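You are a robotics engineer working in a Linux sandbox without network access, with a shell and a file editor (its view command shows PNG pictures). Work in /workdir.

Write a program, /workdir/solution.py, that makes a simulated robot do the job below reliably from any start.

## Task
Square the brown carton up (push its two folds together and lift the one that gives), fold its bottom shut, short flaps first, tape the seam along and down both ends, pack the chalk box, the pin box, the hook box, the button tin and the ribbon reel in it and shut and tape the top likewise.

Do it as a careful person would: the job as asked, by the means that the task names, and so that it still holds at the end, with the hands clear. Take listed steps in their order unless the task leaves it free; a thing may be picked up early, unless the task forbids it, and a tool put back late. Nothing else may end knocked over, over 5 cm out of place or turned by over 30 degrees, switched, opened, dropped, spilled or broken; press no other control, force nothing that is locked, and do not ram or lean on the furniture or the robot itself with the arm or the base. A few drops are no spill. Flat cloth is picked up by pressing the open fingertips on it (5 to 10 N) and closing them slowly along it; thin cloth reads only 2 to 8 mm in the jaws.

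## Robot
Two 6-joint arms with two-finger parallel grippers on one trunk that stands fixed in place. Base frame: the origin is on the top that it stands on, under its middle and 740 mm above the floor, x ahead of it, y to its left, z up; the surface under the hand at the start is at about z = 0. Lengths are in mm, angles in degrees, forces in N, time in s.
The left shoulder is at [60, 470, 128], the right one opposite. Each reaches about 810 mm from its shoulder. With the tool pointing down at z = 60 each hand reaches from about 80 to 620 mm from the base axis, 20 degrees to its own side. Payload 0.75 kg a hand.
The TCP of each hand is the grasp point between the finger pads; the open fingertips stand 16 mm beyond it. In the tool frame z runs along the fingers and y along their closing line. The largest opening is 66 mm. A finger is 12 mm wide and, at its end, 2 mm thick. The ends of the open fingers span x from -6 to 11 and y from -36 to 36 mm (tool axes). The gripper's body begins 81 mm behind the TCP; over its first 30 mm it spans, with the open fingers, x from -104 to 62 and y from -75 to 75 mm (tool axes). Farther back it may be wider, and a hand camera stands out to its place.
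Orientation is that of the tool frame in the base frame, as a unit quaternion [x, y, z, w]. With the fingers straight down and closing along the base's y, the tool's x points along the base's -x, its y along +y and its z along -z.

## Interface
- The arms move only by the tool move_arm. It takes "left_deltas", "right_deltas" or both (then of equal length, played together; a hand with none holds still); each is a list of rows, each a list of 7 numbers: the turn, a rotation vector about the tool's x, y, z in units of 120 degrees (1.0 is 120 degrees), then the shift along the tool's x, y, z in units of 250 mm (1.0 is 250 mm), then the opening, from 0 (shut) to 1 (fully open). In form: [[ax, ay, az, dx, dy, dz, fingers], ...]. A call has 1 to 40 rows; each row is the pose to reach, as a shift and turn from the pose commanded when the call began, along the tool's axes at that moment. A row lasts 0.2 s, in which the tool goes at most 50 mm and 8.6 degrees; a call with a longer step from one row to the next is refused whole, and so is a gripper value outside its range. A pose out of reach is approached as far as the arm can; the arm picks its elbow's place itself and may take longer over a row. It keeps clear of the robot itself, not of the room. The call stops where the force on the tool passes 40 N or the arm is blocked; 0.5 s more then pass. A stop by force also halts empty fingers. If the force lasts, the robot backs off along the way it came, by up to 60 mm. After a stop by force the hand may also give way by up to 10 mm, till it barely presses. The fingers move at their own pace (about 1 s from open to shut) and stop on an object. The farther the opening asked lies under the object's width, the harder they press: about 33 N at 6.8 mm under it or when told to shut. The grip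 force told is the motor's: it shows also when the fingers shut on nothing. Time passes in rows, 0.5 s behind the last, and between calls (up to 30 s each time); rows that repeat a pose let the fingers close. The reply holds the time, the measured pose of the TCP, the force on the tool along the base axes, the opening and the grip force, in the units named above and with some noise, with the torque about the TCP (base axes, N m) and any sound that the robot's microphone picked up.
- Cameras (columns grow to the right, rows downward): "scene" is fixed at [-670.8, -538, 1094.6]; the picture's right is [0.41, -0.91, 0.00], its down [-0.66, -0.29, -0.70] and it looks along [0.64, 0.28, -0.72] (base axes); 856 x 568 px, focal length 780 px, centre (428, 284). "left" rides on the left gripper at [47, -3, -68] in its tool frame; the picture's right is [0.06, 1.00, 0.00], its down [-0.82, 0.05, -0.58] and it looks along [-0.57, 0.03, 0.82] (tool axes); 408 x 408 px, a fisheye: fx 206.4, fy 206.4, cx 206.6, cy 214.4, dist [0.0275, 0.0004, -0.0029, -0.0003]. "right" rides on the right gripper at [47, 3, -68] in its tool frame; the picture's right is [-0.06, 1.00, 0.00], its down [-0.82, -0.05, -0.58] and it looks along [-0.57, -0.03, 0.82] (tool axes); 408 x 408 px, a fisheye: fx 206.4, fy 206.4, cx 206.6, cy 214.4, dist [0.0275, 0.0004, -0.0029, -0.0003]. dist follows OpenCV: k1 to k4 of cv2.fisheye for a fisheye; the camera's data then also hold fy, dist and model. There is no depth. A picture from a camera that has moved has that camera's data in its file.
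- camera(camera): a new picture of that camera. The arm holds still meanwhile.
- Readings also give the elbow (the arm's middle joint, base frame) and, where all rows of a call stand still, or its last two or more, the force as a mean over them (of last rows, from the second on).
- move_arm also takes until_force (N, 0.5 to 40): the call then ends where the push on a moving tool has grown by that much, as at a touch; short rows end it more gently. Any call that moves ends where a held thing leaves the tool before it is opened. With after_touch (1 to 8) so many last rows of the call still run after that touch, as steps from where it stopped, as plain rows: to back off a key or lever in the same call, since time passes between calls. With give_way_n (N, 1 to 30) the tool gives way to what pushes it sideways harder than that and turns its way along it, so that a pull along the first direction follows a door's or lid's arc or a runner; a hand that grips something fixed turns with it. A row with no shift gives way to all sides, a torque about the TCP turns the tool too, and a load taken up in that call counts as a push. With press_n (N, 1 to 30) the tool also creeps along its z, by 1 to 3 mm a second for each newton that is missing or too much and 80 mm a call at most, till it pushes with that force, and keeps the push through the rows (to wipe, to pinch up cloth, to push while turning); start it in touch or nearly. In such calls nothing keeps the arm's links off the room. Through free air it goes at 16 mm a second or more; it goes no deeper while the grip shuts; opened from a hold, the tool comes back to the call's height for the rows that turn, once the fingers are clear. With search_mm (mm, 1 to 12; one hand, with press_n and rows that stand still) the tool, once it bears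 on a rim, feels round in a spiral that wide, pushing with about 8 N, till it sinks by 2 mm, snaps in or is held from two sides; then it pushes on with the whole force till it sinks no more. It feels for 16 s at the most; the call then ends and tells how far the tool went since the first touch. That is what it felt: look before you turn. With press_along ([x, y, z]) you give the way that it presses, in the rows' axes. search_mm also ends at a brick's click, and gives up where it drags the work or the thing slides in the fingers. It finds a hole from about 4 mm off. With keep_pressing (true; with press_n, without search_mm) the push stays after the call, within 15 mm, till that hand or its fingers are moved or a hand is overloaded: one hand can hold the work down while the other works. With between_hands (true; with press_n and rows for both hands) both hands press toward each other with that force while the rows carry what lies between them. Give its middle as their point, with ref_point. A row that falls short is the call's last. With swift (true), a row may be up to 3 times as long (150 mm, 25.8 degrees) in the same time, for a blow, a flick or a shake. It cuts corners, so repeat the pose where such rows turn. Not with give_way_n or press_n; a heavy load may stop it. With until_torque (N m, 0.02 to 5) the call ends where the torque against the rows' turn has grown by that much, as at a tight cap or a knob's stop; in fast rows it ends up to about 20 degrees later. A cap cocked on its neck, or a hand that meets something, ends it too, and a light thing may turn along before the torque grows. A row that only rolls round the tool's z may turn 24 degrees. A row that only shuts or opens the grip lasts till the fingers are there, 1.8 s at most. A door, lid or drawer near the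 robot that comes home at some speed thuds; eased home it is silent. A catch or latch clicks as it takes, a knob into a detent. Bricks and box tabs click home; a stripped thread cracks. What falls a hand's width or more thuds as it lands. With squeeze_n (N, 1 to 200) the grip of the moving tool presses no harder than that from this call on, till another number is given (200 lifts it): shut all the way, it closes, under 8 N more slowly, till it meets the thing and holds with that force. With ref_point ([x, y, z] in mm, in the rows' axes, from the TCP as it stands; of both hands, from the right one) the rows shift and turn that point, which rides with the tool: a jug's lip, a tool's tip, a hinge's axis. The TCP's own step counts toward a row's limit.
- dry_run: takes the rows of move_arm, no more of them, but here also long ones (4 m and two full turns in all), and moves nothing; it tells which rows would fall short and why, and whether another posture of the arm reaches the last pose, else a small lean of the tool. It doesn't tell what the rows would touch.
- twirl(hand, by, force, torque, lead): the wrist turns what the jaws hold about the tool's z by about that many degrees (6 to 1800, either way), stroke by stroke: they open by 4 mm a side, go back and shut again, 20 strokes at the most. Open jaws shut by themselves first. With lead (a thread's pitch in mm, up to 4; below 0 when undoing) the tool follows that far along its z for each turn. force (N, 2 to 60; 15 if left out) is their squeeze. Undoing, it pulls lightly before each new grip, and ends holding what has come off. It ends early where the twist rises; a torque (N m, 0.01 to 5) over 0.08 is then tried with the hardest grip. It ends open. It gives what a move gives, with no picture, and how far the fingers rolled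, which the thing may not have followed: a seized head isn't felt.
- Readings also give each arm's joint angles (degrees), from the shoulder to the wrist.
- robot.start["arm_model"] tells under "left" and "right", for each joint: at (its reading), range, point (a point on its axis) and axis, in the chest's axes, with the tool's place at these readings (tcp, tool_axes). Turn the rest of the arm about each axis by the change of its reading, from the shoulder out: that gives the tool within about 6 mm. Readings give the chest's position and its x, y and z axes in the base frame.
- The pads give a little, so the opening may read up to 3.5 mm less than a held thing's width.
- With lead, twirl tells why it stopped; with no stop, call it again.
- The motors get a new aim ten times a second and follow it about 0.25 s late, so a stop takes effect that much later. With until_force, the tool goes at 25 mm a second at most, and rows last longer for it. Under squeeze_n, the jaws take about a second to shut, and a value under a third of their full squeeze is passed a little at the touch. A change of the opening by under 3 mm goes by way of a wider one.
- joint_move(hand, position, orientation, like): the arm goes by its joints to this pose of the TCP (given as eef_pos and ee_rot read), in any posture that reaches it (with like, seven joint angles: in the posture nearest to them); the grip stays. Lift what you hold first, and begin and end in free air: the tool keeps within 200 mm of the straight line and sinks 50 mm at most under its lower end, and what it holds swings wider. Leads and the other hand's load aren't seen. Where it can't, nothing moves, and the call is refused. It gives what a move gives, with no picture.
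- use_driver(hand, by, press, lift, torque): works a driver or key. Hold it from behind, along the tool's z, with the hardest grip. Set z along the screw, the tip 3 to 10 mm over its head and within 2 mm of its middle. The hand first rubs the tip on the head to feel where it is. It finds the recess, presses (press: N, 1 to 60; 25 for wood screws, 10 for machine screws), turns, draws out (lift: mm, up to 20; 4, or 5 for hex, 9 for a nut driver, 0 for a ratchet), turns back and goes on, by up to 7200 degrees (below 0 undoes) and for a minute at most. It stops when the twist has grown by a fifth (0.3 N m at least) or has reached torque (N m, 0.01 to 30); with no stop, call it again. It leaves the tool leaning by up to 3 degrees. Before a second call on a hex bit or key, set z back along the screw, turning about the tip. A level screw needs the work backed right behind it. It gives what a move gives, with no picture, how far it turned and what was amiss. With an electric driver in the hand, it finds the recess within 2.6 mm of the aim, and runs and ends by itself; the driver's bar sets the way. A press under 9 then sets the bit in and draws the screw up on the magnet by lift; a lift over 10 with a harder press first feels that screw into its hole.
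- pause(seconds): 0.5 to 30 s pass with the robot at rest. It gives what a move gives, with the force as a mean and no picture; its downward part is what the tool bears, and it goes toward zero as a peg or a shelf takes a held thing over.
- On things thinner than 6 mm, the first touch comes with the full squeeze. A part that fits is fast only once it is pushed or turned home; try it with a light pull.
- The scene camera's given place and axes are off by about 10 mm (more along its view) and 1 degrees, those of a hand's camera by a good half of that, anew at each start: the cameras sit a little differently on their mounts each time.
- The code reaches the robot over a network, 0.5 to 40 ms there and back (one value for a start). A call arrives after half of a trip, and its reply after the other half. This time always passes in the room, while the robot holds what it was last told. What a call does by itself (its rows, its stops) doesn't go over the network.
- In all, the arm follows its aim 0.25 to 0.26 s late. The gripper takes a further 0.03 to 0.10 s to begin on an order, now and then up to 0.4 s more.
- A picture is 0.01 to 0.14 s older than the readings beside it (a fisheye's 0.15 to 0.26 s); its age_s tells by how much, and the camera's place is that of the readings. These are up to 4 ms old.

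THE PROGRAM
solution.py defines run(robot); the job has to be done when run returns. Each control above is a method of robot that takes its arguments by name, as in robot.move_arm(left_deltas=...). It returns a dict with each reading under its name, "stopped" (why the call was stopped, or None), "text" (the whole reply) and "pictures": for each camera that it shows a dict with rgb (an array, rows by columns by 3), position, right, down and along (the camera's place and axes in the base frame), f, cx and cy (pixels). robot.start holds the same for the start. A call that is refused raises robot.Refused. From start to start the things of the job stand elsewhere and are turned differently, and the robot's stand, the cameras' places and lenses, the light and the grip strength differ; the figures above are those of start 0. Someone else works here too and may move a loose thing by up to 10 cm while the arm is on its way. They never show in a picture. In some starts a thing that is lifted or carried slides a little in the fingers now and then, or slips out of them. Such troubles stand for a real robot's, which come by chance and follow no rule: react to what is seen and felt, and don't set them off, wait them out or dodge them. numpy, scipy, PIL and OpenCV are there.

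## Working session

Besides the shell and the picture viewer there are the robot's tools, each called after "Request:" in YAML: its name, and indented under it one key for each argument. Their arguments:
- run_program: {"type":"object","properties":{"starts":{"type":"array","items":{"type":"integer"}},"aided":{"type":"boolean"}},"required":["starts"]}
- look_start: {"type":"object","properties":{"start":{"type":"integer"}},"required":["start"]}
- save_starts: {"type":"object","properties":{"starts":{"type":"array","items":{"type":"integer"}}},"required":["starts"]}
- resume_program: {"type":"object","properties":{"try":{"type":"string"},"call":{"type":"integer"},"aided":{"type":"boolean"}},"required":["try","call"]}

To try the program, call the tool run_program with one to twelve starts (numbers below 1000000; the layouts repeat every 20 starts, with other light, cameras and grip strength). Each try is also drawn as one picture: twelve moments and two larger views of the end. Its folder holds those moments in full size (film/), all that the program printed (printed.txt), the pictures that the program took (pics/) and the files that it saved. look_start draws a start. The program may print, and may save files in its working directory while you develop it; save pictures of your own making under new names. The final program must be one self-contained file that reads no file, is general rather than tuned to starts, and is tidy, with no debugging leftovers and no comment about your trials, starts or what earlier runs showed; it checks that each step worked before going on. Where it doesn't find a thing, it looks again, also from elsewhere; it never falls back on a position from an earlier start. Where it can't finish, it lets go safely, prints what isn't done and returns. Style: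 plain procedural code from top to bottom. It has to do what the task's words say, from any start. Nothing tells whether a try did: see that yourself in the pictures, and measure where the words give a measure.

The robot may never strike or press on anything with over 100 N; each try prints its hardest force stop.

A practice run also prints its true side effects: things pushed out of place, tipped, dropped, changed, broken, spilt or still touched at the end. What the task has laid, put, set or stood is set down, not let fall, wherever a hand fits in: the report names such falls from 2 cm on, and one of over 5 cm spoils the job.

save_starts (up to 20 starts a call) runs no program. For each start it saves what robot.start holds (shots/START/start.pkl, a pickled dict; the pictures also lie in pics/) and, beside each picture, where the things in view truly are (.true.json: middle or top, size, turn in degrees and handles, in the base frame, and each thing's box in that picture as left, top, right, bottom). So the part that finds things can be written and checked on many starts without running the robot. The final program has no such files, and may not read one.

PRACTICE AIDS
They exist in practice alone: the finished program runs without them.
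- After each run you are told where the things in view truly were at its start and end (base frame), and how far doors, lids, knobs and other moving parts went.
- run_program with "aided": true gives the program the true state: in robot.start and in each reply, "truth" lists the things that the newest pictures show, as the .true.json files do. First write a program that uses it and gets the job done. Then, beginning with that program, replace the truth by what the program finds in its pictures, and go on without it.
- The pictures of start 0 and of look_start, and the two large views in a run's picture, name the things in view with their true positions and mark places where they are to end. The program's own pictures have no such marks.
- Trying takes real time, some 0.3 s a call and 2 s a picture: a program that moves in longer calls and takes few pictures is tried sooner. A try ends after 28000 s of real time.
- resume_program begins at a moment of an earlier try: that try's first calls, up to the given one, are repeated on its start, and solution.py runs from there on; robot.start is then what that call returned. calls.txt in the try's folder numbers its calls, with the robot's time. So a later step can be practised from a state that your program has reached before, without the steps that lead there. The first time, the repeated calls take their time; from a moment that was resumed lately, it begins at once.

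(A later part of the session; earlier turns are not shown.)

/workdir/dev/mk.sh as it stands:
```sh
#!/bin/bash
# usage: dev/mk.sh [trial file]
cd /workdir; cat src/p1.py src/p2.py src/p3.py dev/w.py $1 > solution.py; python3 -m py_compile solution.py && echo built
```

```bash
cd /workdir && sed -n 471,923p src/p3.py
```

```text
    if min(flaps[2:]) < 82:
        fold_short_flaps(box, middle)
        box, flaps = see_carton(box, middle, (*flaps[:2], 92, 92))
    if min(flaps[2:]) < 82:
        raise Trouble('a short flap has sprung back')
    if max(flaps[:2]) < 0:
        box = bring_to_work(box, middle, flaps)
    elif max(apart(box, WORK)[0] / 4, apart(box, WORK)[1]) > 5:
        box = slide_carton(box, middle, [WORK])
    fold_long_flaps(box, middle)
    box, flaps = see_carton(box, middle, (50, 88, 92, 92), [LEFT])
    if flaps[0] < 30 or flaps[1] < 70:
        raise Trouble('a long flap has not gone down')
    hold_long_flaps(box, middle)
    box, flaps = see_carton(box, middle, SHUT, [RIGHT])
    if min(flaps) < 70:
        raise Trouble('a long flap has slipped from the hand')
    return box


# ---------------------------------------------------------------- the tape gun

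GUN_PLACES = [placed(50, -680, 0), placed(400, -200, -130), placed(250, -400, 0)]  # its own, then those under its way


def fetch_gun(gun):
    """Lifts the fallen gun by the end of its handle, so that it hangs, and lays it down in its place, hub up."""
    ahead, spot = gun.R[:, 0], level(local(gun, -25)) + Z * 26
    slant = 0.1 * np.clip((SHOULDER[RIGHT] - spot) @ ahead - 300, 0, 250)
    side = max((1, -1), key=lambda sign: joint_room(RIGHT, Pose(spot, slanted(-ahead, slant, ahead * sign))))
    grasp = Pose(spot, slanted(-ahead, slant, ahead * side))
    rig.opening[RIGHT] = FULL_OPENING
    swing(right=shifted(grasp, Z * 120))
    move(right=shifted(grasp, Z * 40))
    settle(RIGHT)
    move(right=grasp, hold=1)
    settle(RIGHT)
    set_jaws(RIGHT, 0, squeeze_n=13)
    if abs(width_of(RIGHT) - 23) > 6:
        raise Trouble('the hand has not got the tape gun')
    hanging = Pose(np.array([270., -290., 345.]), pointing(-Z, ahead * side))
    halfway = between(grasp, hanging, 0.25)
    move(right=[Pose(level(halfway.p) + Z * 190, halfway.R), hanging], mm=15)
    home = chained(rig.gun_home, inverse(gun_grasp(placed(0, 0, 0))))
    ahead = unit(level(home.R[:, 0]))
    down = Pose(level(local(home, -25)) + Z * 30, pointing(-Z, ahead * side * gun.R[2, 2]))
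    down = shifted(down, Y * min(0, base_room(RIGHT, down) - 8))
    for pose in (Pose(np.array([255., -470., 345.]), DOWN), shifted(down, ahead * 265 + Z * 300)):
        play({RIGHT: joint_path(RIGHT, rig.aim[RIGHT], pose)}, hold=2)
    rise = 245 + touch(RIGHT, 275)
    move(right=[shifted(down, ahead * 265 * (1 - sin(angle)) + Z * rise * cos(angle)) for angle in range(10, 91, 10)], mm=12, hold=1)
    set_jaws(RIGHT, 55)
    nudge(RIGHT, Z * 120)


def gun_in_place():
    """Sees the gun lying in its place. If it has fallen elsewhere, or on its hub, it is fetched first."""
    for number, place in enumerate(GUN_PLACES):
        gun = tried(see_gun, place, False, hands=[RIGHT])
        if gun and number == 0 and gun.R[2, 2] > 0:
            return gun
        if gun and rig.gun_home:
            fetch_gun(gun)
            return see_gun(GUN_PLACES[0], sure=False)
    raise Trouble('the tape gun is not to be found')


def in_reach(hand, poses):
    return 'fall short' not in rig.robot.dry_run(**{hand + '_deltas': rows_for(hand, poses)})['text']


def take_gun(box, middle):
    """Brings it to the carton and returns its pose in the tool's frame. A gun too near the arm's base is first slid outwards.

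    It is lifted with a light grip, so that it droops to its rest and cannot do so later."""
    gun = gun_in_place()
    for slides_left in (2, 1, 0):
        grasp = gun_grasp(gun)
        swing(right=shifted(grasp, Z * 130))
        if not slides_left or in_reach(RIGHT, [shifted(grasp, Y * 5)]):
            break
        goal = shifted(gun, -Y * 18)
        spot = HUB + Z * 54
        slide(RIGHT, spot, towards_shoulder(RIGHT, gun, spot), [gun, goal], 50, 14)
        gun = see_gun(goal)
    rig.opening[RIGHT] = 58
    move(right=shifted(grasp, Z * 40))
    settle(RIGHT)
    move(right=grasp, hold=1)
    settle(RIGHT)
    take_hold(RIGHT, 'tape gun', 23, 18)
    rig.taken[RIGHT] = rig.gun_home = rig.gun_home or rig.taken[RIGHT]
    nudge(RIGHT, Z * 110, mm=15, hold=2)
    nudge(RIGHT, Z * 40, mm=15, squeeze_n=200)
    held = see_grip()
    nudge(RIGHT, Z * 120)
    swing(right=gun_at(box, middle, held, *BESIDE_CARTON))
    return see_grip(held)


def gun_at(box, middle, held, place, lean):
    """The tool pose that puts the roller at a place on the lid, with the gun leaning towards the robot."""
    a, b = box.R[:, 0], box.R[:, 1]
    roller = Pose(local(box, *place) + Z * (middle + LID), turn(b, -lean) @ np.column_stack([-Z, a, -b]))
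    return chained(roller, inverse(Pose(local(held, *ROLLER), held.R)))


# The roller's aim: along the seam, over the lid, and the gun's lean. The aim lies inside the carton, and the arm's give
# turns that into the pressure that makes the tape stick. At the far end the stretched arm sags by about 20 mm.
BESIDE_CARTON = (0, -235, 150), 30
ONTO_FAR_END = [(134, -28, 12), (105, -26, 6), (80, -18, 5)]
UP_FAR_END = [(77, -6, 7), (78, 6, 11), (83, 17, 20)]
ROUND_FAR_EDGE = (98, 27, 28)
ONTO_LID = [(93, 30, 22), (87, 14, 16)]
FAR_HALF = [(83, 2, 12), (52, 0, 12), (18, -2, 12)]
NEAR_HALF = [(-14, -5, 15), (-46, -11, 20), (-74, -17, 27), (-98, -22, 34), (-114, -25, 40)]
ROUND_NEAR_EDGE = [(-138, -8, 52), (-146, 2, 58), (-140, -8, 58)]
ONTO_NEAR_END = [(-124, -10, 58), (-110, -4, 58), (-98, 3, 58)]
GUN_SWAY = 4.  # how far left of its reckoned place the weight of the gun bends the roller


def steady_from_side(box, middle):
    """The left hand leaves the seam to the gun, and presses on the left flap instead."""
    a, b = box.R[:, 0], box.R[:, 1]
    back = b * cos(30) + a * sin(30)
    hold = tips_at(local(box, -20, 58, middle + LID + 3), slanted(-back, 48, back))
    lifted = shifted(rig.aim[LEFT], Z * (pose_of(LEFT).p[2] + 35 - rig.aim[LEFT].p[2]))
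    rig.opening[LEFT] = 30
    move(left=[lifted, shifted(lifted, b * 90), shifted(hold, Z * 40), shifted(hold, Z * 12)])
    settle(LEFT)
    press_down(LEFT, 18)


def tape_seam(box, middle, held):
    """Up the far end, along the seam and down the near end, where setting the gun upright cuts the tape.

    Tells whether the strip is whole. The hand is aimed by the grip seen in the air; a load pries the gun from that."""
    a, b = box.R[:, 0], box.R[:, 1]
    trim = -Y * GUN_SWAY

    def at(along, height, lean):
        return gun_at(box, middle, held, trim + [along, 0, height], lean)

    def roller():
        return (local(chained(pose_of(RIGHT), pried), *ROLLER) - local(box, 0, -GUN_SWAY, middle + LID)) @ box.R

    def roll(*steps, force=None):
        """Each step is repeated till the roller is on the seam, and bears on the lid with that force."""
        for step in steps:
            for _ in range(4):
                move(right=at(*step), mm=6, deg=2.5, hold=1)
                aside, missing = roller()[1], force - force_on(RIGHT)[2] if force else 0
                trim[1:] = np.clip(trim[1:] - [0.7 * aside, missing], [-40, -20], 25)
                if abs(aside) < 6 and missing < 4:
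                    break

    def press_on(step):
        """Aims ever deeper into the far end till tape is heard to be laid there."""
        roll(step)
        while not rig.heard and trim[0] > -16:
            trim[0] -= 6
            roll(step)
        last, rig.heard = rig.heard[-1:], []
        return last == ['rip']

    def roll_till(reached, first, change, most, force=None):
        for step in first + np.outer(range(most), change):
            roll(step, force=force)
            if reached():
                return step
        raise Trouble('the tape gun does not do its work')

    press_down(LEFT, 16)
    move(right=[at(150, 40, 28), at(156, -5, 22), at(148, -28, 16)], hold=2)
    held = pried = see_grip(held)
    trim[2] = np.clip(-48 - roller()[2], -10, 15)
    rig.heard.clear()
    roll(*ONTO_FAR_END)
    begun = [press_on(step) for step in UP_FAR_END]
    trim[0] = 0
    roll(ROUND_FAR_EDGE)
    roll_till(lambda: roller()[0] < 108 and roller()[2] > 5, (96, 37, 28), (0, 5, 0), 8)
    held = pried = see_grip(held)
    trim[2] = 0
    roll(*ONTO_LID)
    roll(*FAR_HALF, force=9)
    steady_from_side(box, middle)
    pried = see_grip(pried)
    roll(*NEAR_HALF, force=7)
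    pried = see_grip(pried)
    roll_till(lambda: roller()[0] < -90, (-124, -27, 44), (-7, 0, 0), 10, force=6)
    trim[2] = 0
    roll(*ROUND_NEAR_EDGE)
    held = pried = see_grip(held)
    rips = len(rig.heard) + 2
    trim += [0, -10, np.clip(-16 - roller()[2], -15, 15) * 0.8]
    roll(*ONTO_NEAR_END)
    low = roll_till(lambda: roller()[2] < -33, (-88, 0, 58), (0, -5, 0), 12)
    roll_till(lambda: rig.heard[-1:] != ['rip'], low + (0, 8, -6), (0, 4, -4), 7)
    nudge(RIGHT, -a * 55 - b * 15, mm=10)
    nudge(RIGHT, Z * 90 - b * 70, mm=15)
    lifted = shifted(rig.aim[LEFT], Z * 50)
    move(left=[lifted, shifted(lifted, Z * 50 + X * 80 + Y * 40)])
    return any(begun[:2]) and rig.heard[:rips] == ['rip'] * rips


def stow_gun(box, middle, held):
    swing(right=gun_at(box, middle, held, *BESIDE_CARTON))
    put_back(RIGHT)


def shut_and_tape(middle, flaps):
    box = retried(shut_flaps, middle, flaps)
    held = retried(take_gun, box, middle, hands=[RIGHT])
    whole = tape_seam(box, middle, held)
    if not tried(stow_gun, box, middle, held, hands=[RIGHT]):
        tried(gun_in_place, hands=[RIGHT])
    box, flaps = see_carton(box, middle, SHUT, taped=True)
    if not whole or min(flaps) < 70:
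        raise Trouble('the tape has not stuck all the way')
    return box


# ---------------------------------------------------------------- turning over and sliding

def turn_over(box):
    """Pinches the long walls between one left and two right fingertips and rolls the carton about that line.

    It lags behind the right hand, which therefore rolls by more than half a turn."""
    def both(angle, height, share, gap):
        place = between(box, shifted(WORK, -4 * X), share)
        a, b = place.R[:, 0], place.R[:, 1]
        centre = local(place, z=height) - (a * 8 + b * 22) * max(0, sin(angle))
        pivot = pointing(-b - Z * tan(35) - a * tan(25), -Z) @ turn(Z, 240)
        up, pitch = turn(b, -angle) @ (Z * cos(15) - a * sin(15)), 32 * cos(angle)
        roller = pointing(b * cos(pitch) - up * sin(pitch), up)
        return tips_at(centre + b * (82 + gap), pivot), tips_at(centre - b * (82 + gap), roller)

    def go(*stages, **options):
        left, right = zip(*[both(*stage) for stage in stages])
        move(left=list(left), right=list(right), **options)

    rig.opening.update(left=0, right=FULL_OPENING)
    swing(*[shifted(pose, Z * 60) for pose in both(-12, 130, 0, 22)])
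    go((-12, 102, 0, 25), (-12, 102, 0, 15))
    settle(LEFT, RIGHT)
    go((-12, 102, 0, -8), mm=5, hold=1)
    go(*[(angle, height, share, -8) for angle, height, share in (
        (-12, 137, 0), (10, 165, 0.2), (45, 180, 0.4), (90, 190, 0.6), (135, 190, 0.8), (165, 170, 1), (188, 145, 1))], mm=15, deg=6)
    go((188, 105, 1, -8), (182, 68, 1, -7), mm=6, hold=1)
    go((182, 72, 1, 20), mm=8)
    go((180, 190, 1, 30))


def turn_upright(box):
    for _ in range(3):
        tried(turn_over, box)
        if tried(see_carton, WORK, UPRIGHT, UP):
            return
        box, _ = see_carton(WORK, BOTTOM_UP, SHUT)
    raise Trouble('the carton does not turn over')


OFF_BOARD_PLACE = [placed(184, -22, 15), placed(178, -32, -20), placed(141, -130, -20), placed(141, -190, -12), placed(160, -250, -5)]


def slide_carton(box, middle, way):
    """Slides it between both hands, which bear on its long walls."""
    def both(place, gap, rise=7):
        b, height, y = place.R[:, 1], middle + rise, place.p[1]
        return (tips_at(local(place, 0, HALF_WIDTH + 5 + gap, height), slanted(-b, np.interp(y, [-140, -35], [62, 25]), b)),
                tips_at(local(place, 0, -HALF_WIDTH - 7 - gap, height), slanted(b, np.interp(y, [-250, -190], [9, 15]), -b)))

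    def go(*stages, **options):
        left, right = zip(*[both(*stage) for stage in stages])
        move(left=list(left), right=list(right), **options)

    rig.opening.update(left=FULL_OPENING, right=FULL_OPENING)
    swing(*both(box, 15, 82))
    go((box, 15))
    settle(LEFT, RIGHT)
    go((box, -9), mm=5)
    go(*[(place, -9) for place in way], mm=12, deg=3, hold=1)
    go((way[-1], 4, 12), (way[-1], 4, 112), mm=15)
    return way[-1]


def slide_off_board_place(box):
    for _ in range(3):
        tried(slide_carton, box, UPRIGHT, [place for place in OFF_BOARD_PLACE if place.p[1] < box.p[1] + 25])
        swing(left=PARKED)
        box, _ = see_carton(OFF_BOARD_PLACE[-1], UPRIGHT, SHUT, [RIGHT])
        if box.p[1] < OFF_BOARD_PLACE[-1].p[1] + 25:
            return
    raise Trouble('the carton does not slide out of the way')


# ---------------------------------------------------------------- packing

OUT_OF_THE_WAY = Pose(np.array([230., -400., 280.]), DOWN)  # for the right hand


def grasp_room(name, grasp, items, box):
    """The least clearance of a grasp: from the arm's limits and base, the other items and the carton's flaps."""
    half = ITEMS[name].width / 2 + 18
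    fingers = grasp.p + np.array([[x, y, 0] for x in (-10, 10) for y in (-half, half)]) @ grasp.R.T
    room = [2 * joint_room(LEFT, shifted(grasp, Z * rise)) for rise in (0, 45)]
    room += [base_room(LEFT, grasp) + 12, flap_room(grasp, box) + 4]
    room += [gap_to(other, item, fingers).min() + 8 for other, item in items.items() if other != name]
    return min(room)


def item_grasp(item, bracket_side, lean):
    out = turn(Z, bracket_side)[:, 0]
    return Pose(item.p + Z * 24 - out * 8 * sin(lean), slanted(out, lean, -out))


def best_grasp(name, items, box):
    """Returns the clearance, the compass direction of the hand's bracket and the lean."""
    item = items[name]
    sides = range(0, 360, 20) if ITEMS[name].round else (yaw_of(item), yaw_of(item) + 180)
    return max((min(grasp_room(name, item_grasp(item, side, lean), items, box), 22 - abs(lean - 22) / 10), side, lean)
               for side in sides for lean in (16, 22, 28))


def pick(name, items, box):
    """Returns how high the hand then is over the item's underside, and its lean."""
    size, item = ITEMS[name], items[name]
    _, side, lean = best_grasp(name, items, box)
    rig.opening[LEFT] = min(FULL_OPENING, size.width + 18)
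    grasp = item_grasp(item, side, lean)
    swing(left=Pose(np.array([245., 185., 200.]), grasp.R))
    move(left=shifted(grasp, Z * 45), hold=1)
    settle(LEFT)
    view = look(LEFT)
    if moved(view, items):
        raise Trouble('an item has been moved')
    close_up = fit_item([view], name, item, 20)
    seen = close_up.pose if close_up.match > 0.55 else item
    if not size.round:
        side += wrapped(yaw_of(seen) - yaw_of(item), 180)
    grasp = item_grasp(seen, side, lean)
    move(left=shifted(grasp, Z * 30), hold=1)
    settle(LEFT)
    touch(LEFT, item.p[2] + 19)
    rig.aim[LEFT] = Pose(pose_of(LEFT).p, grasp.R)
    nudge(LEFT, Z * 3)
    height = pose_of(LEFT).p[2] - item.p[2]
    if height > 36:
        raise Trouble(f'a finger has landed on the {name}')
    take_hold(LEFT, name, size.width, 20)
    nudge(LEFT, Z * 45, mm=15)
    move(left=Pose(np.array([245., 185., 205.]), grasp.R))
    return height, lean


def place(name, box, floor, hang, lean):
    """Boxes are stacked right of the middle and round things left of it, clear of where the short flaps swing."""
    size = ITEMS[name]
    across = 33 if size.round else -35
    side = yaw_of(box) + (90 - 25 if size.round else -90)
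    out = turn(Z, side)[:, 0]
    goal = Pose(local(box, 0, across, floor + hang) - out * 8 * sin(lean), slanted(out, lean, -out))
    above = Pose(local(box, 0, across * 0.6, 205), slanted(out, 5, -out))
    swing(left=above)
    move(left=Pose(local(box, 0, across * 0.7, 130), slanted(out, 10, -out)), hold=1)
    settle(LEFT)
    move(left=shifted(goal, Z * 22), mm=12, hold=1)
    settle(LEFT)
    touch(LEFT, goal.p[2])
    rig.aim[LEFT] = Pose(pose_of(LEFT).p, goal.R)
    nudge(LEFT, Z)
    if abs(width_of(LEFT) - size.width) > 8:
        raise Trouble(f'the {name} is no longer in the hand')
    del rig.taken[LEFT]
    set_jaws(LEFT, min(FULL_OPENING, size.width + 14))
    move(left=[shifted(rig.aim[LEFT], Z * 50 - out * 8), above], mm=20)


def pack_item(name, others, bench):
    """The bench remembers the board, the carton, how high each stack in it is, and what has been picked up."""
    size, box = ITEMS[name], bench.box
    taken = outline(box, -HALF_LENGTH, HALF_LENGTH, HALF_WIDTH + 10)

    def worth(place, items):
        room = min(25, board_room(place, items, taken))
        return room if room < 3 else min(room + 10, best_grasp(name, items, box)[0])

    if name in bench.picked and lies_in(box, name):
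        return
    bench.board, items = slide_board(*see_goods(bench.board, [name] + others), worth, 8, STATIONS, box)
    items[name] = see_item(name, items[name], bench.board)
    hang, lean = pick(name, items, box)
    bench.picked.add(name)
    bench.box, _ = see_carton(box, UPRIGHT, (-50, -50, -5, -5), [RIGHT])
    swing(right=OUT_OF_THE_WAY)
    place(name, bench.box, bench.floors[size.round], hang, lean)
    if not lies_in(bench.box, name) and item_fitter(name, bench.board)(look_down_on(bench.board, 0), bench.board, 240).match > 0.55:
        raise Trouble(f'the {name} is not in the carton')
    bench.floors[size.round] += size.height


def open_wide():
    """Spreads the upright carton's long flaps till the hand fits between them."""
    box, flaps = see_carton(WORK, UPRIGHT, UP)
    if max(flaps[:2]) > -38:
        spread_long_flaps(box, UPRIGHT, 110)
        box, flaps = see_carton(box, UPRIGHT, (-50, -50, 0, 0))
    if max(flaps[:2]) > -38:
        raise Trouble('a long flap is in the way')
    return box


def pack(board):
    """Returns where the board then lies."""
    bench = SimpleNamespace(box=retried(open_wide), board=board, floors={True: 6., False: 6.}, picked=set())
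    swing(right=OUT_OF_THE_WAY)
    for count, name in enumerate(ITEMS):
        retried(pack_item, name, list(ITEMS)[count + 1:], bench)
    return bench.board


# ---------------------------------------------------------------- the job

def do_job(undone):
    calibrate()
    home, items = see_goods(placed(240, 100, 0), ITEMS, sure=False)
    board = clear_board(home, items)
    stand_up(*square_up())
    undone.pop(0)
    box = retried(shut_and_tape, BOTTOM_UP, UP)
    undone.pop(0)
    turn_upright(box)
    board = pack(board)
    undone.pop(0)
    box = retried(shut_and_tape, UPRIGHT, (-50, -50, 0, 0))
    undone.pop(0)
    slide_off_board_place(box)
    return_board(home, board)
    undone.pop(0)
    retried(gun_in_place, hands=[RIGHT])
    undone.pop(0)


def run(robot):
    connect(robot)
    undone = ['squaring the carton up', 'shutting and taping its bottom', 'packing it', 'shutting and taping its top',
              'sliding the board back to its place', 'putting the tape gun back']
    try:
        do_job(undone)
    except (Trouble, robot.Refused) as trouble:
        print(f'Stopped: {trouble}. Not done: {", ".join(undone)}.')
        tried(withdraw, hands=[])
```

```bash
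cd /workdir && dev/mk.sh && tail -30 dev/w.py
```

```text
built
_lies_in=lies_in
def lies_in(box,name):
    r=_lies_in(box,name); t=seen_now(1).get(name); q=None if t is None else (np.array(t['centre'])-box.p)@box.R
    true=q is not None and abs(q[0])<110 and abs(q[1])<75
    (note if r==true else say)(f'  {DEV.n} lies_in {name} {r} true {true}',None if q is None else _I(q),None if t is None else t.get('yaw'),t and t.get('foot_top_z'))
    return true if DEV.fix and rig.robot.start.get('truth') else r
def _wrap(name,loud):
    fn=globals()[name]
    def w(*a,**k):
        DEV.label.append(name+(':'+a[0].split()[0] if a and isinstance(a[0],str) and a[0] in ITEMS else '')); n0=DEV.n
        try: r=fn(*a,**k)
        finally: lab=DEV.label.pop()
        if loud>1: scene(lab)
        if loud: note(f"{n0+1}-{DEV.n} {lab} t{rig.reading['time_s']:.0f}",cstate(DEV.truth))
        return r
    globals()[name]=w
for _n in 'calibrate drag slide see_goods see_sleeve see_carton see_gun see_grip see_item squeeze_folds lift_fold bring_sleeve slide_board take_gun put_back fetch_gun stow_gun gun_in_place pick end_views withdraw lies_in'.split():
    if _n in globals(): _wrap(_n,0)
for _n in 'open_sleeve overbend push_past_pole stand_on_top fold_short_flaps spread_long_flaps bring_to_work fold_long_flaps hold_long_flaps tape_seam turn_over slide_carton place'.split():
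    if _n in globals(): _wrap(_n,2)
_run=run
def run(robot):
    try:
        if 'trial' in globals():
            spy=Spy(robot); spy.start=dict(robot.start); spy.start['pictures']={**{h:dict(right=X,down=Y,along=Z,position=Z) for h in SHOULDER},**robot.start.get('pictures',{})}
            connect(spy); DEV.truth={t['name']:t for t in robot.start.get('truth',[])}; trial()
        else: _run(Spy(robot))
    except BaseException: say('CRASH',traceback.format_exc()[-900:])
    finally:
        pickle.dump([dict(e,pic=dict(e['pic'],rgb=cv2.imencode('.webp',np.ascontiguousarray(e['pic']['rgb']),[cv2.IMWRITE_WEBP_QUALITY,101])[1])) for e in DEV.pics[20*('trial' not in globals()):]],open('pics.pkl','wb')); pickle.dump(DEV.fits,open('fits.pkl','wb')); pickle.dump(DEV.calls,open('calls.pkl','wb')); DEV.log.close()
```

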